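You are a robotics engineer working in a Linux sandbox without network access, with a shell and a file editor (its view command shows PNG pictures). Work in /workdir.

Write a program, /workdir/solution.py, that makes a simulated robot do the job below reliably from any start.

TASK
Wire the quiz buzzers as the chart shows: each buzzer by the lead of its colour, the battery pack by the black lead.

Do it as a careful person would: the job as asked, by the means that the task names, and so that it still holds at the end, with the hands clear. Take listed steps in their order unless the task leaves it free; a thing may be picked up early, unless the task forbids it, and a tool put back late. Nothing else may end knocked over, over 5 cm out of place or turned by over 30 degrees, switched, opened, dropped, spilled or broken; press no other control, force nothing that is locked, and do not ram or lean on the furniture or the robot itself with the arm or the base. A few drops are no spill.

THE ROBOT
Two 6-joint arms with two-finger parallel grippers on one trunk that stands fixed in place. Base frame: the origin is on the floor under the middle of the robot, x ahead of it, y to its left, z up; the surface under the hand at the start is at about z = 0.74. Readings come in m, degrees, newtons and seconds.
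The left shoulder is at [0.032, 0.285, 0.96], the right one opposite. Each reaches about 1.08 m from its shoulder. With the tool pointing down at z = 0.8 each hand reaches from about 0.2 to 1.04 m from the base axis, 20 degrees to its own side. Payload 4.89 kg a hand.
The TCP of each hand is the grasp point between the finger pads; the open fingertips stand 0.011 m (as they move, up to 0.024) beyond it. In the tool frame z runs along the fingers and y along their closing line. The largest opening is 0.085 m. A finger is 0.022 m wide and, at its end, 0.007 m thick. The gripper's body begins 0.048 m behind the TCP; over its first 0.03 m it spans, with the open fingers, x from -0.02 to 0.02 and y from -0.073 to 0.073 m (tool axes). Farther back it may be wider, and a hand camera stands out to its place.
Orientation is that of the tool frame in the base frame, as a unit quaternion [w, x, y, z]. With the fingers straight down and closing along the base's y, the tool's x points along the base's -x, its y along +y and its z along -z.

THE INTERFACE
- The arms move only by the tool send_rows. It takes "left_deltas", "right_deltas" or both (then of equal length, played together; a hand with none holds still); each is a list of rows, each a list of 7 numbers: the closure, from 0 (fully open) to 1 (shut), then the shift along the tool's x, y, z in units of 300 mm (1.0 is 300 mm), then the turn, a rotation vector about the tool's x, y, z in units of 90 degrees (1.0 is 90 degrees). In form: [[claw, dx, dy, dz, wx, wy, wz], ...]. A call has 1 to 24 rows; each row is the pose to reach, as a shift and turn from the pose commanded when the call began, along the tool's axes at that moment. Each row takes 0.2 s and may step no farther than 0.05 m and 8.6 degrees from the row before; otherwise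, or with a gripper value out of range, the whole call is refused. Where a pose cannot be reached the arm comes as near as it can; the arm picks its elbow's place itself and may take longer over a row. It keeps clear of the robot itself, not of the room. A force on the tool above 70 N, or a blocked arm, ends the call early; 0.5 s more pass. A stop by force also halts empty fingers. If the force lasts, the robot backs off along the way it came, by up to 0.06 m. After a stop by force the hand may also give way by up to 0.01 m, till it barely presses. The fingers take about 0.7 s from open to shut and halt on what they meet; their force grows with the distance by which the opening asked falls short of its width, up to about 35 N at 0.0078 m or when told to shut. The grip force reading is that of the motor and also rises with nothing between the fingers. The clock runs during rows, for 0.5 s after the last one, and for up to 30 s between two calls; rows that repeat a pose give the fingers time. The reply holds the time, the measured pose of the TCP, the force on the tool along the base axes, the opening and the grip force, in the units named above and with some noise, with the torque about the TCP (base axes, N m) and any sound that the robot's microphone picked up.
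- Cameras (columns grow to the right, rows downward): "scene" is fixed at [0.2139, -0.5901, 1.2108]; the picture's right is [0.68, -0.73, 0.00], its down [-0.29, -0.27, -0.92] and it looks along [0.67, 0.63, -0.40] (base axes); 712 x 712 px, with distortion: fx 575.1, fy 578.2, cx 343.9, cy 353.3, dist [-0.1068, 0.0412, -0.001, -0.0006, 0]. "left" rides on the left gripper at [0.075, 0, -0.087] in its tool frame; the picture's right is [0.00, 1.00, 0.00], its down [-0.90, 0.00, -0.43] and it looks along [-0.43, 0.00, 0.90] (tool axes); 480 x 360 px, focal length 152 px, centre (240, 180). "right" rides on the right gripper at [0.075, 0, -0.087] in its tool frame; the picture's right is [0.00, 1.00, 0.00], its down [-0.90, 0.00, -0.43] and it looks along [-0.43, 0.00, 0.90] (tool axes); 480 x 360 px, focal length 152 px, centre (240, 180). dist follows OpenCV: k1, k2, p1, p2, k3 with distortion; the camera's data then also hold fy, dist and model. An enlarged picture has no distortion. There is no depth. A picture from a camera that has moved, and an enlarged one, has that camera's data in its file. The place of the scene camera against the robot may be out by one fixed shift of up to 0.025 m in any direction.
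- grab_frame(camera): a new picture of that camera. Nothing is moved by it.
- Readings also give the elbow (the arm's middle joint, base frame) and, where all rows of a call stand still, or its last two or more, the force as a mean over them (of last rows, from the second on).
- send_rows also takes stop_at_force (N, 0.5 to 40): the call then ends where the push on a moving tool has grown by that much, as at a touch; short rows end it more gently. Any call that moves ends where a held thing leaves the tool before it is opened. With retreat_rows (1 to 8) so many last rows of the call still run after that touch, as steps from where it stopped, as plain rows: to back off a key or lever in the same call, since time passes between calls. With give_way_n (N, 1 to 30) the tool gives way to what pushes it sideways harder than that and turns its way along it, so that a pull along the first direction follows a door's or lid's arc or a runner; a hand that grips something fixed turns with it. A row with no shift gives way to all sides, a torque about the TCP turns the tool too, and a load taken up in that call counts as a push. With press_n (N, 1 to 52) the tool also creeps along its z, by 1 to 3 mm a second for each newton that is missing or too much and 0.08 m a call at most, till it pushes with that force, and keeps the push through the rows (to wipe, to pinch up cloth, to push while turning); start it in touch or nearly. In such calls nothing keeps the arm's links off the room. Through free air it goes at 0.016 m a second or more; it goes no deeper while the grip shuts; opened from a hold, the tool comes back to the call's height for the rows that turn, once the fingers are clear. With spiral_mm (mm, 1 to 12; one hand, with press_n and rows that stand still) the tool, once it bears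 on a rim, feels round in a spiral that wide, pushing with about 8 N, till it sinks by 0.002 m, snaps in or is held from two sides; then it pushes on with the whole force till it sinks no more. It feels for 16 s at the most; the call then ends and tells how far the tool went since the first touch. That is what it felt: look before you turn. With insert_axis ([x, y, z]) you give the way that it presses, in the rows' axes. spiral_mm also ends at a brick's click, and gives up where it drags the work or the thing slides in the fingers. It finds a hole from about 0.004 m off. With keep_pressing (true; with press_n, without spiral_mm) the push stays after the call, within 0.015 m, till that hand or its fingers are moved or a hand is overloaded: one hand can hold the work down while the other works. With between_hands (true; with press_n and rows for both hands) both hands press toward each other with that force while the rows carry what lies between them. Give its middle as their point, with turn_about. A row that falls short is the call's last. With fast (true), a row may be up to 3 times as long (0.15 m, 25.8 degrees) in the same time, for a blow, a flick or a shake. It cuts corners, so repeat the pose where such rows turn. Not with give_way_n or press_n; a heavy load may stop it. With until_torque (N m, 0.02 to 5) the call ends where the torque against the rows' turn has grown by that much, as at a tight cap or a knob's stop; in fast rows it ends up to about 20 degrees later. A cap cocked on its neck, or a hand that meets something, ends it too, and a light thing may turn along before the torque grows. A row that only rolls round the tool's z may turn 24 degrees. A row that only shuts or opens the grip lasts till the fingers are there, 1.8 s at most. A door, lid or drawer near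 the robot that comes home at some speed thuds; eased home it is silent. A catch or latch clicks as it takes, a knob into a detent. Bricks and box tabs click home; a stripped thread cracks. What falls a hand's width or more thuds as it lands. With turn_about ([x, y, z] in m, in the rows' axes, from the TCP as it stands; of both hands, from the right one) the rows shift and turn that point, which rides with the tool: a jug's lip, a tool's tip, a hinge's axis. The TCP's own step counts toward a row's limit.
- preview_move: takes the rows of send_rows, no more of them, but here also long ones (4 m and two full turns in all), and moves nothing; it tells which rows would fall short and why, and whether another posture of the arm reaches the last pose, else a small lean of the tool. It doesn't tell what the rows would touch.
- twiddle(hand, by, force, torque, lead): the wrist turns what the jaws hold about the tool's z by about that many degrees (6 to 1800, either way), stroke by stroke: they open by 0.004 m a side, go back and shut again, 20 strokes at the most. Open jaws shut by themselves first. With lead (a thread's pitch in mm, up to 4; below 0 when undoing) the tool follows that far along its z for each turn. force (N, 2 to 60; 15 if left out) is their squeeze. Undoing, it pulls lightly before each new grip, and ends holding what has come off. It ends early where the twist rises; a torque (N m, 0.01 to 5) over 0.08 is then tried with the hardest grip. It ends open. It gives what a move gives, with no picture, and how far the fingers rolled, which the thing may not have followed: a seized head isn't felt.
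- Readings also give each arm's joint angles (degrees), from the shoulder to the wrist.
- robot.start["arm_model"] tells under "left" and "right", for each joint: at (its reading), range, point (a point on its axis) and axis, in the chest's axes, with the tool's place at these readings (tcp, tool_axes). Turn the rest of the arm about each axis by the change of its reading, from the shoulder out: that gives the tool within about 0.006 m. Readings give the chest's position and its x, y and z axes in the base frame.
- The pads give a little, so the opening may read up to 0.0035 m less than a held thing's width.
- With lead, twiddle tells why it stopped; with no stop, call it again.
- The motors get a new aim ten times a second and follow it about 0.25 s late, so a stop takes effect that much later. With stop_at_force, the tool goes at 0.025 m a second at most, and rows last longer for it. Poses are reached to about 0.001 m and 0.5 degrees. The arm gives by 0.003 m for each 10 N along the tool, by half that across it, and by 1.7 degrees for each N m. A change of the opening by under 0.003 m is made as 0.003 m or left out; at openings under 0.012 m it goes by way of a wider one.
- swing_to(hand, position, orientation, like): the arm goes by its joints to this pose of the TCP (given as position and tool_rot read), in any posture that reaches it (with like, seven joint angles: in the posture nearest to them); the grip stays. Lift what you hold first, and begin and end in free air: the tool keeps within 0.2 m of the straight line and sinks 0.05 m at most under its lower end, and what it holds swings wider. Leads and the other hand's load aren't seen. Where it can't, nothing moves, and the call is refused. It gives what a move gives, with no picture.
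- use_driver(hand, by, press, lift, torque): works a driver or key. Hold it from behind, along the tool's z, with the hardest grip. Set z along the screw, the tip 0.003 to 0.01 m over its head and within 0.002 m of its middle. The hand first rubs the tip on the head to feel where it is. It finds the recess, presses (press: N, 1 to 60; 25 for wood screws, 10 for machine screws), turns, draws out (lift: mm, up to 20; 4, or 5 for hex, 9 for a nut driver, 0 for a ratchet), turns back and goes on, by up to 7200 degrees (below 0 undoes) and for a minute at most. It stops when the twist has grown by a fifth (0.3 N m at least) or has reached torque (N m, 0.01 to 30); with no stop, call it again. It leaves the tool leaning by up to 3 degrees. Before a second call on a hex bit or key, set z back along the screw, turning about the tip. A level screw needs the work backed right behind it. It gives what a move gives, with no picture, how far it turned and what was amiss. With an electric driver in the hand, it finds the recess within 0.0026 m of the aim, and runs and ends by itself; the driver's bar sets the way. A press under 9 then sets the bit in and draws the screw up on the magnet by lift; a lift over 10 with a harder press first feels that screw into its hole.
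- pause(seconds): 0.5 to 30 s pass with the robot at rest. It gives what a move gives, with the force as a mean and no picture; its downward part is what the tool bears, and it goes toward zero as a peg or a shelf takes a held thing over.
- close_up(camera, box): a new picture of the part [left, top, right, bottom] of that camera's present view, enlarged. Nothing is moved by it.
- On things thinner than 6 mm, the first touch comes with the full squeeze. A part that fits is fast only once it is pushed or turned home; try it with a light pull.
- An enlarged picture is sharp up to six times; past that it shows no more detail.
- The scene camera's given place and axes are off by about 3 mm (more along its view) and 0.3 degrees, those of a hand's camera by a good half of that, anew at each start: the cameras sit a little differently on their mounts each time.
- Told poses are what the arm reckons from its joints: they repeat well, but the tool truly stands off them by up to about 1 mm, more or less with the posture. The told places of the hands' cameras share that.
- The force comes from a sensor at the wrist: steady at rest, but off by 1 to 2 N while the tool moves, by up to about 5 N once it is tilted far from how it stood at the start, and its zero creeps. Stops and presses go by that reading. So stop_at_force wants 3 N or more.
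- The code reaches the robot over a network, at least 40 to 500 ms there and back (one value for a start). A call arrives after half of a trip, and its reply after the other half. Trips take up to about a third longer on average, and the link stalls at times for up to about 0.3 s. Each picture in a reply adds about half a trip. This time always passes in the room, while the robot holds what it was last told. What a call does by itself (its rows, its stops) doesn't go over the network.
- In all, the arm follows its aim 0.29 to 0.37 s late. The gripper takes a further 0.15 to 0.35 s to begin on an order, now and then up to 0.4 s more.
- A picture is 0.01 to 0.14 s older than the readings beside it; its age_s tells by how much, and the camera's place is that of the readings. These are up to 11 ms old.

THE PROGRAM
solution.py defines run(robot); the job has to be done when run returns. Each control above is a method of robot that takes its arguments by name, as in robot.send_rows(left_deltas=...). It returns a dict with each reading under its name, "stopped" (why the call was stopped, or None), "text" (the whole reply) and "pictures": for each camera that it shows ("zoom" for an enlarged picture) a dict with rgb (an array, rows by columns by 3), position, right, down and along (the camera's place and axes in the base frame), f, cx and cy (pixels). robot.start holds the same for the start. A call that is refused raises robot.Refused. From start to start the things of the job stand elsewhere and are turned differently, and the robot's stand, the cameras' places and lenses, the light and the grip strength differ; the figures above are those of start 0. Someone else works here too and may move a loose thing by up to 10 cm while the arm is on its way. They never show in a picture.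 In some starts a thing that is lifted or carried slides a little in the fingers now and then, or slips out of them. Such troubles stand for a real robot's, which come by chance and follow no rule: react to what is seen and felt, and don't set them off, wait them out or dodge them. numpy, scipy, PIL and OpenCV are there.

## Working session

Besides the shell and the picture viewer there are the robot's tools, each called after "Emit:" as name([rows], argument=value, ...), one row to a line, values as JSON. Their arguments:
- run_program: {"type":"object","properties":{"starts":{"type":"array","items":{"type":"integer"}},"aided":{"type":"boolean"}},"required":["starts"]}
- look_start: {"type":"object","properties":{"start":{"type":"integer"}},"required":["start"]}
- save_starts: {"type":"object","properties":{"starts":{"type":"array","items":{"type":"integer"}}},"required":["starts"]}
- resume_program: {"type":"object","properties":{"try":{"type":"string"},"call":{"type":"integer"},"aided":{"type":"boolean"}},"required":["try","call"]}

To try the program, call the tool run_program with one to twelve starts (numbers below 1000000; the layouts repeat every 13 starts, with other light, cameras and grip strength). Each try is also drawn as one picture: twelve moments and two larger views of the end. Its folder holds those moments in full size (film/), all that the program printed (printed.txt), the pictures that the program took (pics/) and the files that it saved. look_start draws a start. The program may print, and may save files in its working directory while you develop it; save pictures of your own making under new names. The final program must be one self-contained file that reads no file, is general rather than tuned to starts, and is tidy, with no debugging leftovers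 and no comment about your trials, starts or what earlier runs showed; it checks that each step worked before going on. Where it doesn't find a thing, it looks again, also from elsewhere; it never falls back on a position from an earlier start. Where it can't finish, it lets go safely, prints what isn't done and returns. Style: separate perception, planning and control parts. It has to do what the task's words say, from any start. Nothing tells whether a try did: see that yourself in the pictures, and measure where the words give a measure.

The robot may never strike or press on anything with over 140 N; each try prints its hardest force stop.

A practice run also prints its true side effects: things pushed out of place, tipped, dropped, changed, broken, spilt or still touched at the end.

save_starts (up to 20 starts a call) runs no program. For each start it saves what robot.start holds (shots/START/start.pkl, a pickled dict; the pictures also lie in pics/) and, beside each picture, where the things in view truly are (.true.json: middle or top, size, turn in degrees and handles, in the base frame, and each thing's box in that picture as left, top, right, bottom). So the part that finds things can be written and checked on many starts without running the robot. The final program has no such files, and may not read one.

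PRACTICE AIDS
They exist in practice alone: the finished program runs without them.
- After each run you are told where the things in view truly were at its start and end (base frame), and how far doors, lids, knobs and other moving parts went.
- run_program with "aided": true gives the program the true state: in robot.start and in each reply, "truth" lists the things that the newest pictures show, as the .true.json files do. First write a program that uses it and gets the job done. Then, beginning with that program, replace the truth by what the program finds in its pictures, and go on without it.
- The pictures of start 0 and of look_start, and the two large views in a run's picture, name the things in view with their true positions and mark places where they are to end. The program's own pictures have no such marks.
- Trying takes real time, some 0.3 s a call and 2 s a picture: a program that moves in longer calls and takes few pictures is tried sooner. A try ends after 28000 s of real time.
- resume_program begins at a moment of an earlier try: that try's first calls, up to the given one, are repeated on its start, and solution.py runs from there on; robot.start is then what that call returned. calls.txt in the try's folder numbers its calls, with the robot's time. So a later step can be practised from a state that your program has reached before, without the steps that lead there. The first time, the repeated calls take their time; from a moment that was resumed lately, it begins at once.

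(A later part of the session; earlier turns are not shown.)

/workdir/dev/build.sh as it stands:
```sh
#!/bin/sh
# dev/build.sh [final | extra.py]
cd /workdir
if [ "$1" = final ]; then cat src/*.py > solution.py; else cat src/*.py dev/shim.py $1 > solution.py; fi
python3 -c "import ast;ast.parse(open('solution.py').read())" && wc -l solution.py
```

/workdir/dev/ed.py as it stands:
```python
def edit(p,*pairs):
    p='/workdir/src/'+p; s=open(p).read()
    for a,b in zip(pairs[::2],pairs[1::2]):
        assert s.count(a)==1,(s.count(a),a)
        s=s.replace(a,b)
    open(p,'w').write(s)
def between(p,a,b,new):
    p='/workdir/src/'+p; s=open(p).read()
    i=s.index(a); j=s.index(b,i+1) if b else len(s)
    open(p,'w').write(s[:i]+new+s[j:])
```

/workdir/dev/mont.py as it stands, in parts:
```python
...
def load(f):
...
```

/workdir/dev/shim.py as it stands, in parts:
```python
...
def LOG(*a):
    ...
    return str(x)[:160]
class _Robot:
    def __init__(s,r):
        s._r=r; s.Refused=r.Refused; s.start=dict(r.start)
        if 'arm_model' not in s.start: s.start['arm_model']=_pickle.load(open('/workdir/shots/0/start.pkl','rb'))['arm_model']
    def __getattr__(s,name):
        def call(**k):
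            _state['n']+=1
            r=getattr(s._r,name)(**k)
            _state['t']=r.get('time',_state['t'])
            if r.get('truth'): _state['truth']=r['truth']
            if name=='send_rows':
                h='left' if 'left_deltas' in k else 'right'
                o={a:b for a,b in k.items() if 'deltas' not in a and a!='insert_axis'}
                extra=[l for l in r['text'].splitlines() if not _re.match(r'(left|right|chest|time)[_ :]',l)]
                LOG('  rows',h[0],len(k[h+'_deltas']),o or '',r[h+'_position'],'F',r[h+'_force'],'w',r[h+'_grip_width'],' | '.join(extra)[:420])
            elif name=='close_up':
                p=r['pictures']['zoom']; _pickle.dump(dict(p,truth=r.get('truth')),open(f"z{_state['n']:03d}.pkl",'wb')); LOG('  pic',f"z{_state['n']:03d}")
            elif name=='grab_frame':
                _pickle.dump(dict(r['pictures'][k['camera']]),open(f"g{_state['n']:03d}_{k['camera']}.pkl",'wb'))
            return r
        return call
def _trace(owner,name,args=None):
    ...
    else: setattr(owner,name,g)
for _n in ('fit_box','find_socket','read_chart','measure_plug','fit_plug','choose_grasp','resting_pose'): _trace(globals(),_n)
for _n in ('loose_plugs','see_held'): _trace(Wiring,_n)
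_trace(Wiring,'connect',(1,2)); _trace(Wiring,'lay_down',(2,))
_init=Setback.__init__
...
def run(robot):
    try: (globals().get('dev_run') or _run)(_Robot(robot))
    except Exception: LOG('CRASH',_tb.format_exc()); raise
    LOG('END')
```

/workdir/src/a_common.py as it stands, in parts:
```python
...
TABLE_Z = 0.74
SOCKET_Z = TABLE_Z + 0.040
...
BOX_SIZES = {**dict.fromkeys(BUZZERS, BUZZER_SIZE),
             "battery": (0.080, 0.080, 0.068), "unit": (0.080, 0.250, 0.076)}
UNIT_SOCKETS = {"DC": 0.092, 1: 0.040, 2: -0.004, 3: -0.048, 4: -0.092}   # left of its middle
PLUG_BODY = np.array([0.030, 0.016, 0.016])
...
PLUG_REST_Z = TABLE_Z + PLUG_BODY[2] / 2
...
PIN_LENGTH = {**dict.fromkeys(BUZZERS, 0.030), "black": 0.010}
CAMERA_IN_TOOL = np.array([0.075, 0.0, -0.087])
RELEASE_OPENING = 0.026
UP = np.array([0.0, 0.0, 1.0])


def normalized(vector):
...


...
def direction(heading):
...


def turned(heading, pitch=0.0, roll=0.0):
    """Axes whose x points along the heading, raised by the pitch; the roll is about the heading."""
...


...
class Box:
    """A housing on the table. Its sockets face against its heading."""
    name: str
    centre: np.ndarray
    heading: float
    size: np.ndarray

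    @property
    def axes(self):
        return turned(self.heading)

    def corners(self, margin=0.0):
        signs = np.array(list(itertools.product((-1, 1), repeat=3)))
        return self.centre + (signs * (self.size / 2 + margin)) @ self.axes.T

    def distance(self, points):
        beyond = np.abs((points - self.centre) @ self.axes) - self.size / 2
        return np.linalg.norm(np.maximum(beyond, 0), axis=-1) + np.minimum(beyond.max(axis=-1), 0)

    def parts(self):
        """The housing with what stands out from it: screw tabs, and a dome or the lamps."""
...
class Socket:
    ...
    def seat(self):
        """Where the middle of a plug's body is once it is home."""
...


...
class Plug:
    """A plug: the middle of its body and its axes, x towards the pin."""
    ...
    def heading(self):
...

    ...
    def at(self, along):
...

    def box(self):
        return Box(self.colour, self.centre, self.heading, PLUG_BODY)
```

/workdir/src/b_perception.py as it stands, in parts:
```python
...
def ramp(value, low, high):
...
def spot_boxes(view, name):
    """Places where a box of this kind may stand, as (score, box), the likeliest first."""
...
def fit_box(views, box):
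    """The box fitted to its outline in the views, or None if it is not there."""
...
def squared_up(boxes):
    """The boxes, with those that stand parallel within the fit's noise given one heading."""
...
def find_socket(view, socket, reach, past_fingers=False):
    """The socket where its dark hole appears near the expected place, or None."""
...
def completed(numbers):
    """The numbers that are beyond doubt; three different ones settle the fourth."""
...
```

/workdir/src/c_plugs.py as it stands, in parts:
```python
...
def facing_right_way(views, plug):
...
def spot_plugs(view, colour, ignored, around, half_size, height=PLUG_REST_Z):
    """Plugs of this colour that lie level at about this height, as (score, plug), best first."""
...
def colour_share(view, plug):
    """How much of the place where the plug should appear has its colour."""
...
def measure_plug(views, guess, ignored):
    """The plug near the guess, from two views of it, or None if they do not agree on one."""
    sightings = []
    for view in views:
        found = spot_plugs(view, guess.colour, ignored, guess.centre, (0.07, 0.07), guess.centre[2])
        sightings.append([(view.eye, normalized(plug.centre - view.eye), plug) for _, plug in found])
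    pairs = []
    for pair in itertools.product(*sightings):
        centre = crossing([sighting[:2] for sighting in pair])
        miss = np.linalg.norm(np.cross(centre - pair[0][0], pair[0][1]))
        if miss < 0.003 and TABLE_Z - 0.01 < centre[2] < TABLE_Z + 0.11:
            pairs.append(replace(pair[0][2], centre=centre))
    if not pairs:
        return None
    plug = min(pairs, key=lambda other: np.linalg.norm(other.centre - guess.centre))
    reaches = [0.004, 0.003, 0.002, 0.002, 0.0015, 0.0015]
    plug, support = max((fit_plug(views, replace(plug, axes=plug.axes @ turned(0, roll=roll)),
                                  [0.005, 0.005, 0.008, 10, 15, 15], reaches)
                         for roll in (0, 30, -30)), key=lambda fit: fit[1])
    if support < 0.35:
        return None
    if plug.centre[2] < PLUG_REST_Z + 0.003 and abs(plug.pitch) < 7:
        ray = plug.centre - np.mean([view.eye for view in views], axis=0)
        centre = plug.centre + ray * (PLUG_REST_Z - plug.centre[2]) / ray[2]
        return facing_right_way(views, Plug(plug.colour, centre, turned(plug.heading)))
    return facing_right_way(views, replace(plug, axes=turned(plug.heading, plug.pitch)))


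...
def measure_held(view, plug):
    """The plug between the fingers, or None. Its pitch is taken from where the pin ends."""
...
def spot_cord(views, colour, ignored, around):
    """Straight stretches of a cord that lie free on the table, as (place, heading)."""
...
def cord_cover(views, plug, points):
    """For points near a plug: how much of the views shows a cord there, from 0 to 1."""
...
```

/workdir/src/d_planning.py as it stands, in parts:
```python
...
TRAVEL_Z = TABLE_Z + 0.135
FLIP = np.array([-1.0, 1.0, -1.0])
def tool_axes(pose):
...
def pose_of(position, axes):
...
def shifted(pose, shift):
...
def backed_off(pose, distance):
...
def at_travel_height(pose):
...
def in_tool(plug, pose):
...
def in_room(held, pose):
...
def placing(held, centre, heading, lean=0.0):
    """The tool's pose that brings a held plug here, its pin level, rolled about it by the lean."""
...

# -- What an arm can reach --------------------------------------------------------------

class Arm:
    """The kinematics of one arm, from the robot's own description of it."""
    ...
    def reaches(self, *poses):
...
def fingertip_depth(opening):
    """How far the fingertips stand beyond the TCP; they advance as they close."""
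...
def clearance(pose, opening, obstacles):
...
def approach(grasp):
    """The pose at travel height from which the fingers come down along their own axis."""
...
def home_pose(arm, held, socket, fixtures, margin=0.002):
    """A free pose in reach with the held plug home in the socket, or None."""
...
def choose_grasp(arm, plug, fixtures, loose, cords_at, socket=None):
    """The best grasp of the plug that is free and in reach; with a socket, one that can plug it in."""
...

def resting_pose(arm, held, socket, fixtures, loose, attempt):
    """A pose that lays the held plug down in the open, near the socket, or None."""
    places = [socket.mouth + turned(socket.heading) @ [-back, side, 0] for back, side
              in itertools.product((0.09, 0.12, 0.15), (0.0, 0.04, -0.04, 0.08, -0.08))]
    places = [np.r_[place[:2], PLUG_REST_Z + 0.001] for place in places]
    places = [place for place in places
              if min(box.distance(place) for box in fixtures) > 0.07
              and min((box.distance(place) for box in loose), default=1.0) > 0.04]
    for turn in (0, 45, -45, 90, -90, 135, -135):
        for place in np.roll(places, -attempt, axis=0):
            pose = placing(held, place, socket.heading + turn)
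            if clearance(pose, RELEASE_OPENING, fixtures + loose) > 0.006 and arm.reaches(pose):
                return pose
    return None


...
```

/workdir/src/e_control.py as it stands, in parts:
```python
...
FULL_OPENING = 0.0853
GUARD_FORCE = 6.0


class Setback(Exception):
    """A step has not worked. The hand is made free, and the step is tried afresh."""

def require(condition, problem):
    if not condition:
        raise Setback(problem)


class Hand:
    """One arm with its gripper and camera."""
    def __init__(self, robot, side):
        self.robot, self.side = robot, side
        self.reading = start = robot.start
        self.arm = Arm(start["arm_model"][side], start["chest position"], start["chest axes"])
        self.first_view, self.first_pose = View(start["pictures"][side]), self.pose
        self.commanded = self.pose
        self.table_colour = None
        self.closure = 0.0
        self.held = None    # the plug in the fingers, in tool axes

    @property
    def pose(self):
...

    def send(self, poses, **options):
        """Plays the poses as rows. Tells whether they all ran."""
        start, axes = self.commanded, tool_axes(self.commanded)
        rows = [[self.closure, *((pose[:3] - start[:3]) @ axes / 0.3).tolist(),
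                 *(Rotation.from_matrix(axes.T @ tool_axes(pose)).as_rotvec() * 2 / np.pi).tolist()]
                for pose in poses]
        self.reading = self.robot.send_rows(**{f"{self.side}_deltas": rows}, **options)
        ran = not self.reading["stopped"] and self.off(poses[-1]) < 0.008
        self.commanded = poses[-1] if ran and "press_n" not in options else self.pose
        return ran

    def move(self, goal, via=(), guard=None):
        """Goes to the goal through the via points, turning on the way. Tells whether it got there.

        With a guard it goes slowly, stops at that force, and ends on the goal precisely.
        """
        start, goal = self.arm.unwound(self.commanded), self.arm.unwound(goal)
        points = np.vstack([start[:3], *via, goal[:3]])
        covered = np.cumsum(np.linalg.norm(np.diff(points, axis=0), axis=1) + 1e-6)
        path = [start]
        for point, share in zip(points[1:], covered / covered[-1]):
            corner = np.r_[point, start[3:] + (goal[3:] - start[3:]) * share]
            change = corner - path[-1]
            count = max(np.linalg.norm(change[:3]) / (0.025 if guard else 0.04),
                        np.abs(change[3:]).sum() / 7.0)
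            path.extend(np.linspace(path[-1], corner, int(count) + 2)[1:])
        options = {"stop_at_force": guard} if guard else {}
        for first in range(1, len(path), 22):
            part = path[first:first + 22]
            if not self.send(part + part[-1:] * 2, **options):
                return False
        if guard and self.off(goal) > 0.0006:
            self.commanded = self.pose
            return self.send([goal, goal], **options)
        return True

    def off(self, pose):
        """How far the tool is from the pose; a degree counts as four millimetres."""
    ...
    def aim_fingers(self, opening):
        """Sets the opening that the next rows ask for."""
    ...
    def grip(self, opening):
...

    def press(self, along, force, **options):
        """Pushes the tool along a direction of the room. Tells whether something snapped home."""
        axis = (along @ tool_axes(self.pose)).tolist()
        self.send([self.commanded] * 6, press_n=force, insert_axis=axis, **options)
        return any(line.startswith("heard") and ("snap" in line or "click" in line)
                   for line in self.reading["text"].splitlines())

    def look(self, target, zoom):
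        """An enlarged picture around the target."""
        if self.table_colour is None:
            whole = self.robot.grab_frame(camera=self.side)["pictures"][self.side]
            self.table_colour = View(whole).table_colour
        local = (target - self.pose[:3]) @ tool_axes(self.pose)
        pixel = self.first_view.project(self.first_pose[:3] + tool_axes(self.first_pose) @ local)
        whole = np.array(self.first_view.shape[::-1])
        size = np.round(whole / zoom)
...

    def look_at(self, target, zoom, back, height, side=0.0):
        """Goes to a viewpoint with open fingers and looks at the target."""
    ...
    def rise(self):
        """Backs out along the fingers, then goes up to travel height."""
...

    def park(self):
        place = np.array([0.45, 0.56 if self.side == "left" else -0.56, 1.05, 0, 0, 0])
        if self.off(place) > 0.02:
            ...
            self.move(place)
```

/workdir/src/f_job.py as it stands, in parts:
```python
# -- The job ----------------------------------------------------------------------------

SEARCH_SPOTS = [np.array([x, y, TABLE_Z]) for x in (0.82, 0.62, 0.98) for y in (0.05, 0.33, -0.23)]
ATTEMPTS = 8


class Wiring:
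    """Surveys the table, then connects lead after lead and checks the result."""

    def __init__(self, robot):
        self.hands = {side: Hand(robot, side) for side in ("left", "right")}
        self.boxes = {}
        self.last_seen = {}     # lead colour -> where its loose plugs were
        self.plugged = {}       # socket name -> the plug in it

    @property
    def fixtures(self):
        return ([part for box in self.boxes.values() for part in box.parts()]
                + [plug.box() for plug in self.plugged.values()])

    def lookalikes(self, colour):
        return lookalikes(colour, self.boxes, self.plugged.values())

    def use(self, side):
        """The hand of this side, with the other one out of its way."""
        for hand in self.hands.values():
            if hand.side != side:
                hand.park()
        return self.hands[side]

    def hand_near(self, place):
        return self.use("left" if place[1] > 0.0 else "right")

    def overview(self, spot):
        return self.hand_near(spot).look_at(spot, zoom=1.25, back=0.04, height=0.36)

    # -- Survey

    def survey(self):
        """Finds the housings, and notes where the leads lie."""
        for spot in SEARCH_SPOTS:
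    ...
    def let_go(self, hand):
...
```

```bash
cd /workdir && python3 - <<'E'
import sys; sys.path.insert(0,'dev')
from ed import *
# ---- common
edit('a_common.py','''    def box(self):
        return Box(self.colour, self.centre, self.heading, PLUG_BODY)
''','''    def box(self):
        return Box(self.colour, self.centre, self.heading, PLUG_BODY)

    def at_height(self, height, eye):
        """The plug moved to this height along the line of sight from the eye."""
        ray = self.centre - eye
        return replace(self, centre=self.centre + ray * (height - self.centre[2]) / ray[2])
''',
'''RELEASE_OPENING = 0.026
''','''RELEASE_OPENING = 0.026
CORD_OPENING = 0.018
''')
edit('c_plugs.py','''        ray = plug.centre - np.mean([view.eye for view in views], axis=0)
        centre = plug.centre + ray * (PLUG_REST_Z - plug.centre[2]) / ray[2]
        return facing_right_way(views, Plug(plug.colour, centre, turned(plug.heading)))
''','''        plug = plug.at_height(PLUG_REST_Z, np.mean([view.eye for view in views], axis=0))
        return facing_right_way(views, replace(plug, axes=turned(plug.heading)))
''')
# ---- planning
edit('d_planning.py','''# -- What an arm can reach ---''','''def pitched_about(pose, pivot, heading, angle):
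    """The pose turned about a level axis through the pivot, square to the heading."""
    turn = turned(heading, angle) @ turned(heading).T
    return pose_of(pivot + turn @ (pose[:3] - pivot), turn @ tool_axes(pose))


def revised_hold(held, before, now):
    """The held plug, moved as it has slid in the fingers between two sights of it.

    All three are in tool axes. Across the fingers the latest sight is taken as it is, for it
    shares its error with the socket that is seen in the same picture.
    """
    if now is None:
        return held
    centre, axes = np.array([held.centre[0], now.centre[1], held.centre[2]]), held.axes
    if before is not None:
        slide = (now.centre - before.centre) * [1, 0, 1]
        sight = normalized((now.centre - CAMERA_IN_TOOL) * [1, 0, 1])
        if np.linalg.norm(np.cross(slide, sight)) > 0.0008:
            centre += slide
    if now.axes[:, 0] @ held.axes[:, 0] < np.cos(np.radians(2.5)):
        axes = now.axes
    return replace(held, centre=centre, axes=axes)


# -- What an arm can reach ---''')
between('d_planning.py','def resting_pose(',None,'''def cord_grasp(arm, place, heading, obstacles):
    """A free pose in reach that pinches a cord on the table with the fingertips, or None."""
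    height = TABLE_Z + fingertip_depth(0.004) + 0.0004
    for turn in (0, 180):
        pose = np.r_[place[:2], height, heading + turn, 0.0, 0.0]
        room = min(clearance(backed_off(pose, back), CORD_OPENING, obstacles)
                   for back in (0.0, 0.02, 0.04, 0.06))
        if room > 0.003 and arm.reaches(pose, at_travel_height(pose)):
            return pose
    return None


def resting_pose(arm, held, socket, anchor, fixtures, attempt):
    """A pose that lays the held plug down in the open near the socket, or None.

    Places towards the lead's other end come first, and each attempt takes another.
    """
    places = [socket.mouth + turned(socket.heading) @ [-back, side, PLUG_REST_Z + 0.001 - SOCKET_Z]
              for back in (0.10, 0.13, 0.16) for side in (0.0, 0.04, -0.04, 0.08, -0.08)]
    places = sorted((place for place in places if min(box.distance(place) for box in fixtures) > 0.06),
                    key=lambda place: np.linalg.norm(place - (anchor or socket).mouth))[:4]
    for turn in (0, 45, -45, 90, -90, 135, -135):
        for place in np.roll(places, -attempt, axis=0):
            pose = placing(held, place, socket.heading + turn)
            if clearance(pose, RELEASE_OPENING, fixtures) > 0.006 and arm.reaches(pose):
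                return pose
    return None


# -- Routes -----------------------------------------------------------------------------

ROUTE_MARGIN = 0.03


def room_in_plan(points, boxes):
    flat = np.column_stack([points, np.full(len(points), TABLE_Z + 0.01)])
    return np.min([box.distance(flat) for box in boxes], axis=0)


def route(start, goal, boxes):
    """The shortest way in plan that keeps a trailing cord beside the housings, not over them."""
    nodes = np.vstack([start[:2], goal[:2]] + [box.corners(ROUTE_MARGIN)[::2, :2] for box in boxes])
    nodes = nodes[(np.arange(len(nodes)) < 2) | (room_in_plan(nodes, boxes) > 0.9 * ROUTE_MARGIN)]
    costs = np.zeros((len(nodes), len(nodes)))
    for i, j in itertools.combinations(range(len(nodes)), 2):
        room = room_in_plan(np.linspace(nodes[i], nodes[j], 60), boxes)
        crowded = 1 - ramp(room, 0.0, 0.8 * ROUTE_MARGIN)
        costs[i, j] = (np.linalg.norm(nodes[i] - nodes[j]) + 1e-6) * (1 + 20 * crowded.mean())
    _, before = dijkstra(costs, directed=False, indices=1, return_predecessors=True)
    way = [0]
    while way[-1] != 1:
        way.append(before[way[-1]])
    return list(nodes[way])


def pulled_tight(way, boxes):
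    """The way without those corners that can be cut with no housing in between."""
    for i in range(1, len(way) - 1):
        cut_off = np.linspace(way[i], np.linspace(way[i - 1], way[i + 1], 40), 30).reshape(-1, 2)
        needed = min(0.8 * ROUTE_MARGIN, *room_in_plan([way[i - 1], way[i + 1]], boxes)) - 0.001
        if room_in_plan(cut_off, boxes).min() > needed:
            return pulled_tight(way[:i] + way[i + 1:], boxes)
    return way


def carrying_way(start, goal, boxes, anchor):
    """The points at travel height that a lead's end passes between start and goal.

    A lead that is already plugged in at its other end is led past that socket, so that it
    comes to lie on the short side of the housings.
    """
    stops = [start, goal]
    if anchor is not None:
        stops.insert(1, anchor.mouth - 0.11 * direction(anchor.heading))
    way = [start[:2]] + [point for leg in zip(stops, stops[1:]) for point in route(*leg, boxes)[1:]]
    return [np.r_[point, TRAVEL_Z] for point in pulled_tight(way, boxes)[1:-1]]


''')
# ---- control
edit('e_control.py','''GUARD_FORCE = 6.0
''','''GUARD_FORCE = 6.0
PUSH_FORCE = 25.0
''',
'''        self.held = None    # the plug in the fingers, in tool axes
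''','''        self.held = None            # the plug in the fingers, in tool axes
        self.held_sight = None      # how it last appeared to the camera
''',
'''    def send(self, poses, **options):''','''    @property
    def holds_cord(self):
        return self.closure == 1.0 and 0.0015 < self.opening < 0.006

    def send(self, poses, **options):''',
'''        self.reading = self.robot.send_rows(**{f"{self.side}_deltas": rows}, **options)
''','''        try:
            self.reading = self.robot.send_rows(**{f"{self.side}_deltas": rows}, **options)
        except self.robot.Refused:
            return False
''',
'''    def move(self, goal, via=(), guard=None):''','''    def move(self, goal, via=(), guard=None, exact=False):''',
'''        With a guard it goes slowly, stops at that force, and ends on the goal precisely.
''','''        With a guard it goes slowly and stops at that force.
''',
'''        if guard and self.off(goal) > 0.0006:''','''        if exact and self.off(goal) > 0.0006:''',
'''[0.45, 0.56 if self.side == "left" else -0.56, 1.05, 0, 0, 0]''','''[0.40, 0.47 if self.side == "left" else -0.47, 1.08, 0, 0, 0]''')
between('e_control.py','    def press(','    def look(','''    def press(self, along, poses, **options):
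        """Pushes the tool along a direction of the room. Tells whether something snapped home."""
        axis = (along @ tool_axes(self.commanded)).tolist()
        self.send(poses, press_n=PUSH_FORCE, insert_axis=axis, **options)
        return any(line.startswith("heard") and ("snap" in line or "click" in line)
                   for line in self.reading["text"].splitlines())

''')
open('src/f_job.py','w').write('''# -- The job ----------------------------------------------------------------------------

SEARCH_SPOTS = [np.array([x, y, TABLE_Z]) for x in (0.82, 0.62, 0.98) for y in (0.05, 0.33, -0.23)]
STAND_OFF = 0.058       # from a plug's body to the socket while the two are lined up
ATTEMPTS = 6
ROUNDS = 3


class Wiring:
    """Surveys the table, then connects lead after lead and checks the result."""

    def __init__(self, robot):
        self.hands = {side: Hand(robot, side) for side in ("left", "right")}
        self.boxes = {}
        self.last_seen = {}     # lead colour -> where its loose plugs were
        self.plugged = {}       # socket name -> the plug in it

    @property
    def fixtures(self):
        return ([part for box in self.boxes.values() for part in box.parts()]
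                + [plug.box() for plug in self.plugged.values()])

    def lookalikes(self, colour):
        return lookalikes(colour, self.boxes, self.plugged.values())

    def use(self, side):
        """The hand of this side, with the other one out of its way."""
        for hand in self.hands.values():
            if hand.side != side:
                hand.park()
        return self.hands[side]

    def hand_near(self, place):
        return self.use("left" if place[1] > 0.0 else "right")

    def overview(self, spot):
        return self.hand_near(spot).look_at(spot, zoom=1.25, back=0.04, height=0.36)

    def two_views(self, place, zoom, height):
        hand = self.hand_near(place)
        return [hand.look_at(place, zoom, 0.03, height, side) for side in (-0.04, 0.04)]

    # -- Survey

    def survey(self):
        """Finds the housings, and notes where the leads lie."""
        for spot in SEARCH_SPOTS:
            if len(self.boxes) == len(BOX_SIZES):
                break
            with suppress(Setback):
                view = self.overview(spot)
                guesses = [guess for name in BOX_SIZES for _, guess in spot_boxes(view, name)[:1]]
                for guess in sorted(guesses, key=lambda box: -box.centre[1]):
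                    taken = any(box.distance(guess.centre) < 0.02 for box in self.boxes.values())
                    if guess.name not in self.boxes and not taken:
                        self.measure_box(guess)
                for colour in LEADS:
                    self.loose_plugs(view, colour, spot)
        self.boxes = squared_up(self.boxes)

    def measure_box(self, guess):
        hand = self.hand_near(guess.centre)
        zoom = 2.0 if guess.name == "unit" else 3.5
        views = [hand.look_at(guess.centre, zoom, back, height)
                 for back, height in ((0.11, 0.27), (0.22, 0.19))]
        box = fit_box(views, guess)
        labels = UNIT_SOCKETS if guess.name == "unit" else [None]
        if box is not None and any(find_socket(views[1], box.socket(label), 0.005) for label in labels):
            self.boxes[box.name] = box

    def read_chart(self):
        """The unit's socket for each buzzer, as far as the chart behind the unit can be read."""
        numbers = {}
        middle = self.boxes["unit"].centre + [0.29, 0.0, 0.16]
        for side, back, zoom in (("left", 0.40, 3.5), ("right", 0.42, 3.5), ("left", 0.55, 4.0)):
            hand = self.use(side)
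            for shift in ([0, 0, 0], [0, -0.14, 0], [0, 0.14, 0], [0, -0.3, 0], [0, 0.3, 0]):
                with suppress(Setback):
                    view = (hand.look(middle + shift, zoom) if any(shift)
                            else hand.look_at(middle, zoom, back, height=0.13))
                    numbers.update(read_chart(view))
                if sorted(numbers.values()) == [1, 2, 3, 4]:
                    return numbers
        return completed(numbers)

    def links(self):
        """The two sockets of each lead, the unit's first; the shortest link comes first."""
        if "unit" not in self.boxes:
            return {}
        chart = {**self.read_chart(), "black": "DC"}
        ends = {colour: self.boxes.get("battery" if colour == "black" else colour) for colour in chart}
        unit = self.boxes["unit"]
        found = sorted((colour for colour in chart if ends[colour] is not None),
                       key=lambda colour: np.linalg.norm(ends[colour].centre - unit.centre))
        return {colour: (unit.socket(chart[colour]), ends[colour].socket()) for colour in found}

    # -- Finding and taking a plug

    def loose_plugs(self, view, colour, spot):
        plugs = [plug for _, plug in spot_plugs(view, colour, self.lookalikes(colour), spot, (0.2, 0.42))]
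        if plugs:
            self.last_seen[colour] = plugs[0].centre
        return plugs[:3]

    def sightings(self, colour, socket):
        """Yields each loose plug of the colour with close views of it, looking wider and wider."""
        hint = self.last_seen.get(colour, socket.mouth)
        visited = []
        for spot in sorted(SEARCH_SPOTS, key=lambda spot: np.linalg.norm((spot - hint) * [1.5, 1, 0])):
            guesses = self.loose_plugs(self.overview(spot), colour, spot)
            for guess in sorted(guesses, key=lambda plug: np.linalg.norm(plug.centre - socket.mouth)):
                if any(np.linalg.norm(guess.centre - centre) < 0.015 for centre in visited):
                    continue
                views = self.two_views(guess.centre, 3.0, 0.22)
                plug = measure_plug(views, guess, self.lookalikes(colour))
                if plug is None or all(np.linalg.norm(plug.centre - centre) > 0.015 for centre in visited):
                    visited.append((plug or guess).centre)
                    if plug is not None:
                        yield plug, views

    def loose_near(self, place, view):
        """Boxes around the loose plugs that a view shows near the place."""
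        return [plug.box() for colour in LEADS for _, plug
                in spot_plugs(view, colour, self.lookalikes(colour), place, (0.075, 0.075))]

    def plan_grasp(self, plug, views, socket):
        """The hand and grasp to take the plug with, or None."""
        others = [box for box in self.loose_near(plug.centre, views[-1])
                  if box.name != plug.colour or np.linalg.norm(box.centre - plug.centre) > 0.014]
        for side in ("left", "right")[::1 if plug.centre[1] > 0.0 else -1]:
            grasp = choose_grasp(self.hands[side].arm, plug, self.fixtures, others,
                                 lambda points: cord_cover(views, plug, points), socket)
            if grasp is not None:
                return side, plug, grasp
        return None

    def fetch(self, colour, socket):
        """Takes a loose plug of the colour, if possible so that it can go straight into the socket."""
        expected = 2 - sum(plug.colour == colour for plug in self.plugged.values())
        seen = []
        for plug, views in itertools.islice(self.sightings(colour, socket), expected):
            plan = self.plan_grasp(plug, views, socket)
            if plan is not None:
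                return self.take(*plan)
            seen.append((plug, views))
        for plug, views in seen:
            plan = self.plan_grasp(plug, views, None)
            if plan is not None:
                return self.take(*plan)
        raise OutOfGrasp("its plug cannot be grasped" if seen else "its plug is not to be seen")

    def take(self, side, plug, grasp):
        hand = self.use(side)
        hand.aim_fingers(grasp.opening)
        require(hand.move(approach(grasp)), "the way to the plug is blocked")
        require(hand.move(backed_off(grasp.pose, 0.035), guard=GUARD_FORCE), "the hand met something")
        require(colour_share(hand.look(plug.centre, 4.0), plug) > 0.5, "the plug has been moved")
        hand.move(grasp.pose, guard=GUARD_FORCE, exact=True)
        require(hand.off(grasp.pose) < 0.003, "the fingers came down on something")
        hand.grip(0.0)
        require(hand.holds_plug, "the fingers did not close on the plug alone")
        held = in_room(grasp.held, hand.pose)
        view = hand.look(held.at(0.01), 4.0)
        seen = measure_held(view, held)
        hand.held_sight = seen and in_tool(seen, hand.pose)
        hand.held = in_tool(replace((seen or held).at_height(plug.centre[2], view.eye), axes=held.axes),
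                            hand.pose)
        require(hand.rise() and hand.holds_plug, "the plug did not come up")
        return hand

    def draw_out(self, colour, anchor):
        """Takes the lead by its cord and draws its loose plug into the open before the unit."""
        unit = self.boxes["unit"]
        opening = unit.centre - 0.165 * direction(unit.heading)
        plug = self.last_seen.get(colour, opening)
        around = np.r_[plug[:2] + 0.05 * normalized(opening[:2] - plug[:2]), TABLE_Z]
        views = self.two_views(around, 1.8, 0.28)
        hand = self.hand_near(around)
        obstacles = self.fixtures + self.loose_near(plug, views[-1])
        stretches = sorted(spot_cord(views, colour, self.lookalikes(colour), around),
                           key=lambda stretch: np.linalg.norm(stretch[0] - plug))
        poses = (cord_grasp(hand.arm, place, heading, obstacles) for place, heading in stretches
                 if np.linalg.norm(place - plug) > 0.04)
        pose = next((pose for pose in poses if pose is not None), None)
        require(pose is not None, "neither its plug nor its cord can be grasped")
        hand.aim_fingers(CORD_OPENING)
        require(hand.move(at_travel_height(pose)), "the way to the cord is blocked")
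        hand.move(pose, guard=GUARD_FORCE, exact=True)
        require(hand.off(pose) < 0.003, "the fingers came down on something")
        hand.grip(0.0)
        require(hand.holds_cord, "the fingers did not close on the cord alone")
        trailing = min(np.linalg.norm(pose[:2] - plug[:2]) + 0.02, 0.14)
        end = opening - trailing * direction(unit.heading)
        if hand.rise() and self.carry(hand, np.r_[opening, pose[3:]], anchor):
            self.last_seen[colour] = opening
            hand.move(np.r_[end[:2], pose[2] + 0.012, pose[3:]], guard=GUARD_FORCE)
        hand.let_go()

    # -- Plugging in

    def carry(self, hand, goal, anchor):
        """Brings what the hand holds to travel height above the goal. Tells whether it got there."""
        via = carrying_way(hand.pose, goal, list(self.boxes.values()), anchor)
        return hand.move(at_travel_height(goal), via, guard=GUARD_FORCE)

    def pose_before(self, hand, socket, distance):
        """The pose that holds the plug's body this far in front of the socket."""
        require(hand.holds_plug, "the plug slipped out of the fingers")
        home = home_pose(hand.arm, hand.held, socket, self.fixtures, margin=0.0)
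        require(home is not None, "the plug cannot be put in from this grasp")
        return shifted(home, -distance * direction(socket.heading))

    def line_up(self, hand, socket):
        """Looks at the held plug and the socket together. Returns the socket as it is seen."""
        require(hand.move(self.pose_before(hand, socket, STAND_OFF), guard=GUARD_FORCE),
                "the way down to the socket is blocked")
        view = hand.look(socket.mouth - 0.7 * STAND_OFF * direction(socket.heading), 3.5)
        seen = measure_held(view, in_room(hand.held, hand.pose))
        sight = seen and in_tool(seen, hand.pose)
        hand.held = revised_hold(hand.held, hand.held_sight, sight)
        hand.held_sight = sight or hand.held_sight
        return find_socket(view, socket, 0.006, past_fingers=True) or socket

    def push_home(self, hand, socket):
        """Feels the pin into the socket and presses, rocking it if it jams. Tells whether it snapped."""
        inward = direction(socket.heading)
        if hand.press(inward, [hand.commanded] * 6, spiral_mm=4.0):
            return True
        if (in_room(hand.held, hand.pose).tip - socket.mouth) @ inward < 0.003:
            return False
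        for rock in (0, 3, -6, 9, -12):
            poses = [pitched_about(hand.commanded, socket.mouth + 0.008 * inward, socket.heading, angle)
                     for angle in np.minimum(np.arange(1, 13) / 4, 1) * rock]
            if hand.press(inward, poses):
                return True
        return False

    def plug_in(self, hand, socket, anchor):
        colour, inward = hand.held.colour, direction(socket.heading)
        require(self.carry(hand, self.pose_before(hand, socket, STAND_OFF), anchor), "the lead is caught")
        for height in (0.0, -0.005, 0.005):
            seen = self.line_up(hand, socket)
            start = self.pose_before(hand, seen, PIN_LENGTH[colour] + 0.006)
            hand.move(shifted(start, height * UP), guard=GUARD_FORCE, exact=True)
            if self.push_home(hand, socket):
                self.plugged[socket.name] = Plug(colour, socket.seat(), turned(socket.heading))
                return hand.let_go()
            inside = (in_room(hand.held, hand.pose).tip - socket.mouth) @ inward
            require(hand.move(shifted(hand.pose, -(inside + 0.012) * inward), guard=PUSH_FORCE),
                    "the pin is stuck")
        raise Setback("the plug did not snap in")

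    def lay_down(self, hand, socket, anchor, attempt):
        """Puts the held plug on the table, in the open if it can be brought there."""
        pose = resting_pose(hand.arm, hand.held, socket, anchor, self.fixtures, attempt)
        if pose is None or not (hand.rise() and self.carry(hand, pose, anchor)):
            pose = shifted(hand.pose, (PLUG_REST_Z - in_room(hand.held, hand.pose).centre[2]) * UP)
        hand.move(pose, guard=GUARD_FORCE)
        self.last_seen[hand.held.colour] = hand.pose[:3]
        hand.let_go()

    def free_hands(self, socket, anchor, attempt):
        for hand in self.hands.values():
            if hand.held is not None and hand.holds_plug:
                self.lay_down(hand, socket, anchor, attempt)
            elif hand.held is not None or hand.pose[2] < TRAVEL_Z - 0.002:
                hand.let_go()

    def connect(self, colour, socket, anchor):
        """Puts a loose plug of the lead into the socket; anchor is where its other plug sits."""
        problem, misses = None, 0
        for attempt in range(ATTEMPTS):
            try:
                if misses >= 2:
                    misses = 0
                    self.draw_out(colour, anchor)
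                misses += 1
                hand = self.fetch(colour, socket)
                misses = 0
                return self.plug_in(hand, socket, anchor)
            except Setback as setback:
                problem = setback
                misses += isinstance(setback, OutOfGrasp)
                self.free_hands(socket, anchor, attempt)
        raise Setback(problem)

    # -- The whole

    def inspect(self):
        """Looks at the plugs that were put in, and strikes off those that are not there."""
        unchecked = dict(self.plugged)
        while unchecked:
            first = next(iter(unchecked.values())).centre
            group = {name: plug for name, plug in unchecked.items()
                     if np.abs(plug.centre - first)[:2].max() < 0.12}
            middle = np.mean([plug.centre for plug in group.values()], axis=0)
            with suppress(Setback):
                views = self.two_views(middle, 2.0, 0.24)
                for name, plug in group.items():
                    if min(colour_share(view, plug) for view in views) < 0.45:
                        del self.plugged[name]
            unchecked = {name: plug for name, plug in unchecked.items() if name not in group}

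    def is_wired(self, sockets):
        return all(socket.name in self.plugged for socket in sockets)

    def wire(self, colour, sockets):
        for socket, other in (sockets, sockets[::-1]):
            if socket.name not in self.plugged:
                self.connect(colour, socket, other if other.name in self.plugged else None)

    def do(self):
        self.survey()
        links = self.links()
        problems = {colour: "a housing or its place on the chart was not found"
                    for colour in LEADS if colour not in links}
        for _ in range(ROUNDS):
            for colour, sockets in links.items():
                try:
                    self.wire(colour, sockets)
                except Setback as problem:
                    problems[colour] = problem
            self.inspect()
            if all(self.is_wired(sockets) for sockets in links.values()):
                break
        for hand in self.hands.values():
            hand.park()
        for colour in LEADS:
            if colour not in links or not self.is_wired(links[colour]):
                print(f"Not done: the {colour} lead, because {problems.get(colour, 'a plug came out')}.")


def run(robot):
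    Wiring(robot).do()
''')
edit('e_control.py','''def require(condition''','''class OutOfGrasp(Setback):
    """No loose plug of a lead lies where the fingers can take it."""


def require(condition''',
'''    def park(self):''','''    def let_go(self):
        self.grip(RELEASE_OPENING)
        self.held = None
        self.rise()

    def park(self):''')
s=open('dev/shim.py').read()
s=s.replace("""            _state['n']+=1
""","""            _state['n']+=1
            if _state['t']>BUDGET: raise _Over()
""").replace("class _Robot:","BUDGET=1700\nclass _Over(BaseException): pass\nclass _Robot:")
s=s.replace("'measure_plug','fit_plug','choose_grasp','resting_pose')","'measure_plug','measure_held','revised_hold','choose_grasp','resting_pose','colour_share')")
s=s.replace("for _n in ('loose_plugs','see_held')","for _n in ('loose_plugs','push_home')")
s=s.replace("_trace(Wiring,'lay_down',(2,))","_trace(Wiring,'lay_down',(2,)); _trace(Wiring,'draw_out',(1,)); _trace(Wiring,'inspect',(0,)); _trace(Wiring,'take',(1,2,3))")
s=s.replace("    except Exception: LOG('CRASH'","    except _Over: LOG('OVER BUDGET'); print('over budget')\n    except Exception: LOG('CRASH'")
open('dev/shim.py','w').write(s)
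E
dev/build.sh; python3 - <<'E'
import sys; sys.path.insert(0,'/workdir/dev')
from lib import *
import pickle
st=pickle.load(open('/workdir/shots/0/start.pkl','rb'))
arms={s:Arm(st['arm_model'][s],st['chest position'],st['chest axes']) for s in('left','right')}
def B(n,x,y): s=np.array(BOX_SIZES[n]); return Box(n,np.array([x,y,0.74+s[2]/2]),0.,s)
bs=[B('blue',.727,-.231),B('green',.727,-.131),B('yellow',.727,.23),B('red',.727,.33),B('battery',.731,.435),B('unit',.906,.051)]
u=bs[-1]
print(carrying_way(np.array([.83,-.22,0]),np.array([.62,.23,0]),bs,u.socket(4)))
print(carrying_way(np.array([.83,.4,0]),np.array([.62,.435,0]),bs,u.socket('DC')))
print(carrying_way(np.array([.61,.33,0]),np.array([.59,.25,0]),bs,u.socket(2)))
print(carrying_way(np.array([.70,.1,0]),np.array([.61,.33,0]),bs,u.socket(2)))
fx=[p for b in bs for p in b.parts()]
held=Plug('red',np.array([-0.004,0,0.024]),(turned(0,10)*FLIP).T)
for s,a in ((u.socket(4),None),(u.socket('DC'),None),(bs[3].socket(),u.socket(2)),(bs[4].socket(),u.socket('DC'))):
    print([np.round(resting_pose(arms['left'],held,s,a,fx,k)[:4],3) for k in range(3)])
print(cord_grasp(arms['right'],np.array([.8,-.1,.74]),80,fx), arms['left'].reaches(np.array([.4,.47,1.08,0,0,0])))
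p=np.array([.8,0,.8,0,10,0]); print(pitched_about(p,np.array([.87,0,.78]),0,5))
for s in (u.socket(4),u.socket(3),u.socket('DC')): print(clearance(shifted(placing(held,s.seat(),0),[-.058,0,0]),0.016,fx))
E
```

```text
1571 solution.py
[array([ 0.793, -0.065,  0.875])]
[array([0.793, 0.164, 0.875]), array([0.661, 0.164, 0.875])]
[]
[]
[array([ 0.758, -0.001,  0.772, -0.   ]), array([ 0.758,  0.039,  0.772, -0.   ]), array([ 0.728, -0.001,  0.772, -0.   ])]
[array([ 0.758,  0.103,  0.772, -0.   ]), array([ 0.758,  0.063,  0.772, -0.   ]), array([ 0.728,  0.103,  0.772, -0.   ])]
[array([ 0.583,  0.25 ,  0.772, -0.   ]), array([ 0.553,  0.25 ,  0.772, -0.   ]), array([ 0.583,  0.29 ,  0.772, -0.   ])]
[array([ 0.583,  0.355,  0.772, -0.   ]), array([ 0.553,  0.355,  0.772, -0.   ]), array([ 0.583,  0.395,  0.772, -0.   ])]
None True
[ 0.7985  0.      0.7938 -0.     15.      0.    ]
0.020374582650338223
0.05750923945832833
0.018279048612426838
```

```bash
cd /workdir && python3 - <<'E'
import sys; sys.path.insert(0,'dev')
from ed import *
edit('d_planning.py','''    for turn in (0, 180):
        pose = np.r_[place[:2], height''','''    for turn in (0, 180, 25, -25, 155, -155):
        pose = np.r_[place[:2], height''')
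E
dev/build.sh; python3 -m pyflakes solution.py 2>/dev/null | head
```

```text
1571 solution.py
```

Emit:
run_program(starts=[3,13,17,18,19], aided=true)

```text
start 3: the program ran to its end; ended at 1123 s after 428 calls; force stops 1, the hardest at 70 N; side effects: none; picture: runs/010_start3/film.png
truly, at the start (base frame, m): black lead middle [0.954, 0.39, 0.743]; black plug middle [0.84, 0.493, 0.748], turned 76.0 degrees; black plug middle [0.805, 0.353, 0.748], turned 76.0 degrees; red lead middle [0.94, 0.238, 0.743]; red plug middle [0.801, 0.261, 0.748], turned 91.0 degrees; red plug middle [0.803, 0.173, 0.748], turned 91.0 degrees; yellow lead middle [1.031, -0.158, 0.743]; yellow plug middle [0.908, -0.117, 0.748], turned 78.0 degrees; yellow plug middle [0.893, -0.19, 0.748], turned 78.0 degrees; green lead middle [0.972, -0.259, 0.743]; green plug middle [0.829, -0.239, 0.748], turned 97.0 degrees; green plug middle [0.838, -0.313, 0.748], turned 97.0 degrees; blue lead middle [0.877, -0.389, 0.743]; blue plug middle [0.732, -0.381, 0.748], turned 102.0 degrees; blue plug middle [0.747, -0.454, 0.748], turned 102.0 degrees
truly, at the end (base frame, m): black lead middle [0.694, 0.276, 0.78]; black plug middle [0.849, 0.142, 0.781], turned -91.0 degrees; black plug middle [0.674, 0.435, 0.781], turned -90.0 degrees; red lead middle [0.689, 0.182, 0.758]; red plug middle [0.685, 0.33, 0.78], turned -90.0 degrees; red plug middle [0.86, 0.046, 0.78], turned -90.0 degrees; yellow lead middle [0.703, 0.087, 0.752]; yellow plug middle [0.86, -0.042, 0.78], turned -90.0 degrees; yellow plug middle [0.685, 0.23, 0.78], turned -90.0 degrees; green lead middle [0.749, -0.017, 0.772]; green plug middle [0.86, 0.09, 0.78], turned -90.0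 degrees; green plug middle [0.685, -0.13, 0.78], turned 69.0 degrees; blue lead middle [0.715, -0.102, 0.783]; blue plug middle [0.86, 0.002, 0.78], turned -90.0 degrees; blue plug middle [0.685, -0.23, 0.78], turned -90.0 degrees

start 13: the program ran to its end; ended at 1704 s after 617 calls; force stops 0; side effects: quiz yellow lead b is still touched; picture: runs/010_start13/film.png
truly, at the start (base frame, m): black lead middle [1.006, 0.385, 0.744]; black plug middle [0.852, 0.388, 0.748], turned 117.0 degrees; black plug middle [0.919, 0.26, 0.748], turned 116.0 degrees; red lead middle [0.975, 0.279, 0.743]; red plug middle [0.833, 0.316, 0.748], turned 93.0 degrees; red plug middle [0.837, 0.228, 0.748], turned 93.0 degrees; yellow lead middle [0.872, -0.139, 0.744]; yellow plug middle [0.808, -0.005, 0.748], turned 51.0 degrees; yellow plug middle [0.761, -0.063, 0.748], turned 51.0 degrees; green lead middle [1.033, -0.242, 0.744]; green plug middle [0.894, -0.248, 0.748], turned 108.0 degrees; green plug middle [0.917, -0.318, 0.748], turned 108.0 degrees; blue lead middle [0.906, -0.257, 0.743]; blue plug middle [0.765, -0.287, 0.748], turned 117.0 degrees; blue plug middle [0.799, -0.353, 0.748], turned 117.0 degrees
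truly, at the end (base frame, m): black lead middle [0.706, 0.261, 0.778]; black plug middle [0.577, 0.363, 0.751], turned -43.0 degrees; black plug middle [0.849, 0.142, 0.78], turned -90.0 degrees; red lead middle [0.692, 0.186, 0.754]; red plug middle [0.685, 0.33, 0.78], turned -90.0 degrees; red plug middle [0.86, 0.046, 0.78], turned -90.0 degrees; yellow lead middle [0.726, -0.1, 0.799]; yellow plug middle [0.86, -0.042, 0.78], turned -89.0 degrees; yellow plug middle [0.662, 0.056, 0.855], turned 15.0 degrees; green lead middle [0.747, -0.025, 0.753]; green plug middle [0.86, 0.09, 0.78], turned -90.0 degrees; green plug middle [0.685, -0.13, 0.78], turned -143.0 degrees; blue lead middle [0.83, -0.1, 0.765]; blue plug middle [0.772, -0.286, 0.748], turned -24.0 degrees; blue plug middle [0.846, 0.002, 0.78], turned -91.0 degrees
over budget

start 17: the program ran to its end; ended at 1702 s after 612 calls; force stops 0; side effects: none; picture: runs/010_start17/film.png
truly, at the start (base frame, m): black lead middle [0.992, 0.489, 0.743]; black plug middle [0.848, 0.542, 0.748], turned 98.0 degrees; black plug middle [0.868, 0.399, 0.748], turned 98.0 degrees; red lead middle [0.916, 0.215, 0.743]; red plug middle [0.805, 0.216, 0.748], turned 83.0 degrees; red plug middle [0.794, 0.128, 0.748], turned 83.0 degrees; yellow lead middle [0.9, -0.043, 0.782]; yellow plug middle [0.816, -0.082, 0.748], turned 108.0 degrees; yellow plug middle [0.839, -0.153, 0.748], turned 108.0 degrees; green lead middle [1.022, -0.219, 0.743]; green plug middle [0.882, -0.251, 0.748], turned 118.0 degrees; green plug middle [0.916, -0.316, 0.748], turned 118.0 degrees; blue lead middle [0.918, -0.371, 0.743]; blue plug middle [0.773, -0.381, 0.748], turned 112.0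 degrees; blue plug middle [0.8, -0.45, 0.748], turned 112.0 degrees
truly, at the end (base frame, m): black lead middle [0.626, 0.146, 0.72]; black plug middle [0.54, 0.158, 0.529], turned -171.0 degrees; black plug middle [0.849, 0.142, 0.781], turned 90.0 degrees; red lead middle [0.712, 0.194, 0.763]; red plug middle [0.685, 0.33, 0.78], turned 90.0 degrees; red plug middle [0.859, 0.046, 0.78], turned 90.0 degrees; yellow lead middle [0.855, 0.005, 0.804]; yellow plug middle [0.86, -0.042, 0.78], turned -90.0 degrees; yellow plug middle [0.787, 0.055, 0.75], turned 152.0 degrees; green lead middle [0.75, -0.021, 0.772]; green plug middle [0.86, 0.09, 0.78], turned -90.0 degrees; green plug middle [0.685, -0.13, 0.78], turned -78.0 degrees; blue lead middle [0.723, -0.091, 0.78]; blue plug middle [0.86, 0.002, 0.78], turned -90.0 degrees; blue plug middle [0.685, -0.23, 0.78], turned -90.0 degrees; wiring chart middle [1.192, 0.069, 0.873], turned -81.0 degrees
over budget

start 18: the program ran to its end; ended at 1528 s after 655 calls; force stops 0; side effects: none; picture: runs/010_start18/film.png
truly, at the start (base frame, m): black lead middle [0.991, 0.481, 0.743]; black plug middle [0.838, 0.487, 0.748], turned 116.0 degrees; black plug middle [0.9, 0.358, 0.748], turned 116.0 degrees; red lead middle [0.974, 0.227, 0.743]; red plug middle [0.846, 0.297, 0.748], turned 76.0 degrees; red plug middle [0.825, 0.212, 0.748], turned 76.0 degrees; yellow lead middle [0.919, -0.143, 0.743]; yellow plug middle [0.791, -0.064, 0.748], turned 82.0 degrees; yellow plug middle [0.809, -0.119, 0.748], turned 74.0 degrees; green lead middle [0.952, -0.285, 0.743]; green plug middle [0.819, -0.227, 0.748], turned 82.0 degrees; green plug middle [0.809, -0.301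, 0.748], turned 81.0 degrees; blue lead middle [0.855, -0.357, 0.743]; blue plug middle [0.722, -0.293, 0.748], turned 86.0 degrees; blue plug middle [0.716, -0.367, 0.748], turned 86.0 degrees
truly, at the end (base frame, m): black lead middle [0.706, 0.288, 0.769]; black plug middle [0.675, 0.435, 0.78], turned -90.0 degrees; black plug middle [0.849, 0.141, 0.78], turned -89.0 degrees; red lead middle [0.681, 0.162, 0.762]; red plug middle [0.685, 0.33, 0.78], turned -90.0 degrees; red plug middle [0.86, 0.046, 0.78], turned -90.0 degrees; yellow lead middle [0.685, 0.077, 0.756]; yellow plug middle [0.86, -0.042, 0.78], turned -90.0 degrees; yellow plug middle [0.685, 0.23, 0.78], turned -90.0 degrees; green lead middle [0.699, -0.032, 0.754]; green plug middle [0.86, 0.09, 0.78], turned -90.0 degrees; green plug middle [0.685, -0.13, 0.78], turned -90.0 degrees; blue lead middle [0.808, -0.106, 0.749]; blue plug middle [0.746, -0.309, 0.748], turned -27.0 degrees; blue plug middle [0.846, 0.002, 0.78], turned -91.0 degrees
Not done: the blue lead, because neither its plug nor its cord can be grasped.

start 19: the program ran to its end; ended at 1700 s after 721 calls; force stops 1, the hardest at 87 N; side effects: none; picture: runs/010_start19/film.png
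truly, at the start (base frame, m): black lead middle [0.923, 0.488, 0.743]; black plug middle [0.776, 0.531, 0.748], turned 102.0 degrees; black plug middle [0.806, 0.39, 0.748], turned 102.0 degrees; red lead middle [1.008, 0.293, 0.743]; red plug middle [0.861, 0.303, 0.748], turned 103.0 degrees; red plug middle [0.881, 0.218, 0.748], turned 103.0 degrees; yellow lead middle [0.826, -0.031, 0.744]; yellow plug middle [0.826, -0.063, 0.748], turned 127.0 degrees; yellow plug middle [0.87, -0.122, 0.748], turned 127.0 degrees; green lead middle [1.042, -0.271, 0.743]; green plug middle [0.903, -0.239, 0.748], turned 96.0 degrees; green plug middle [0.911, -0.313, 0.748], turned 96.0 degrees; blue lead middle [0.978, -0.47, 0.743]; blue plug middle [0.864, -0.381, 0.748], turned 67.0 degrees; blue plug middle [0.835, -0.449, 0.748], turned 67.0 degrees
truly, at the end (base frame, m): black lead middle [0.839, 0.301, 0.772]; black plug middle [0.768, 0.502, 0.748], turned 14.0 degrees; black plug middle [0.85, 0.142, 0.78], turned 163.0 degrees; red lead middle [0.693, 0.177, 0.754]; red plug middle [0.685, 0.33, 0.78], turned -90.0 degrees; red plug middle [0.86, 0.046, 0.78], turned -90.0 degrees; yellow lead middle [0.795, -0.059, 0.771]; yellow plug middle [0.86, -0.042, 0.78], turned -90.0 degrees; yellow plug middle [0.893, -0.078, 0.83], turned -139.0 degrees; green lead middle [0.848, 0.005, 0.79]; green plug middle [0.852, 0.09, 0.78], turned -90.0 degrees; green plug middle [0.857, -0.196, 0.748], turned 129.0 degrees; blue lead middle [0.733, -0.133, 0.758]; blue plug middle [0.86, 0.002, 0.78], turned -90.0 degrees; blue plug middle [0.685, -0.23, 0.78], turned -90.0 degrees
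over budget
```

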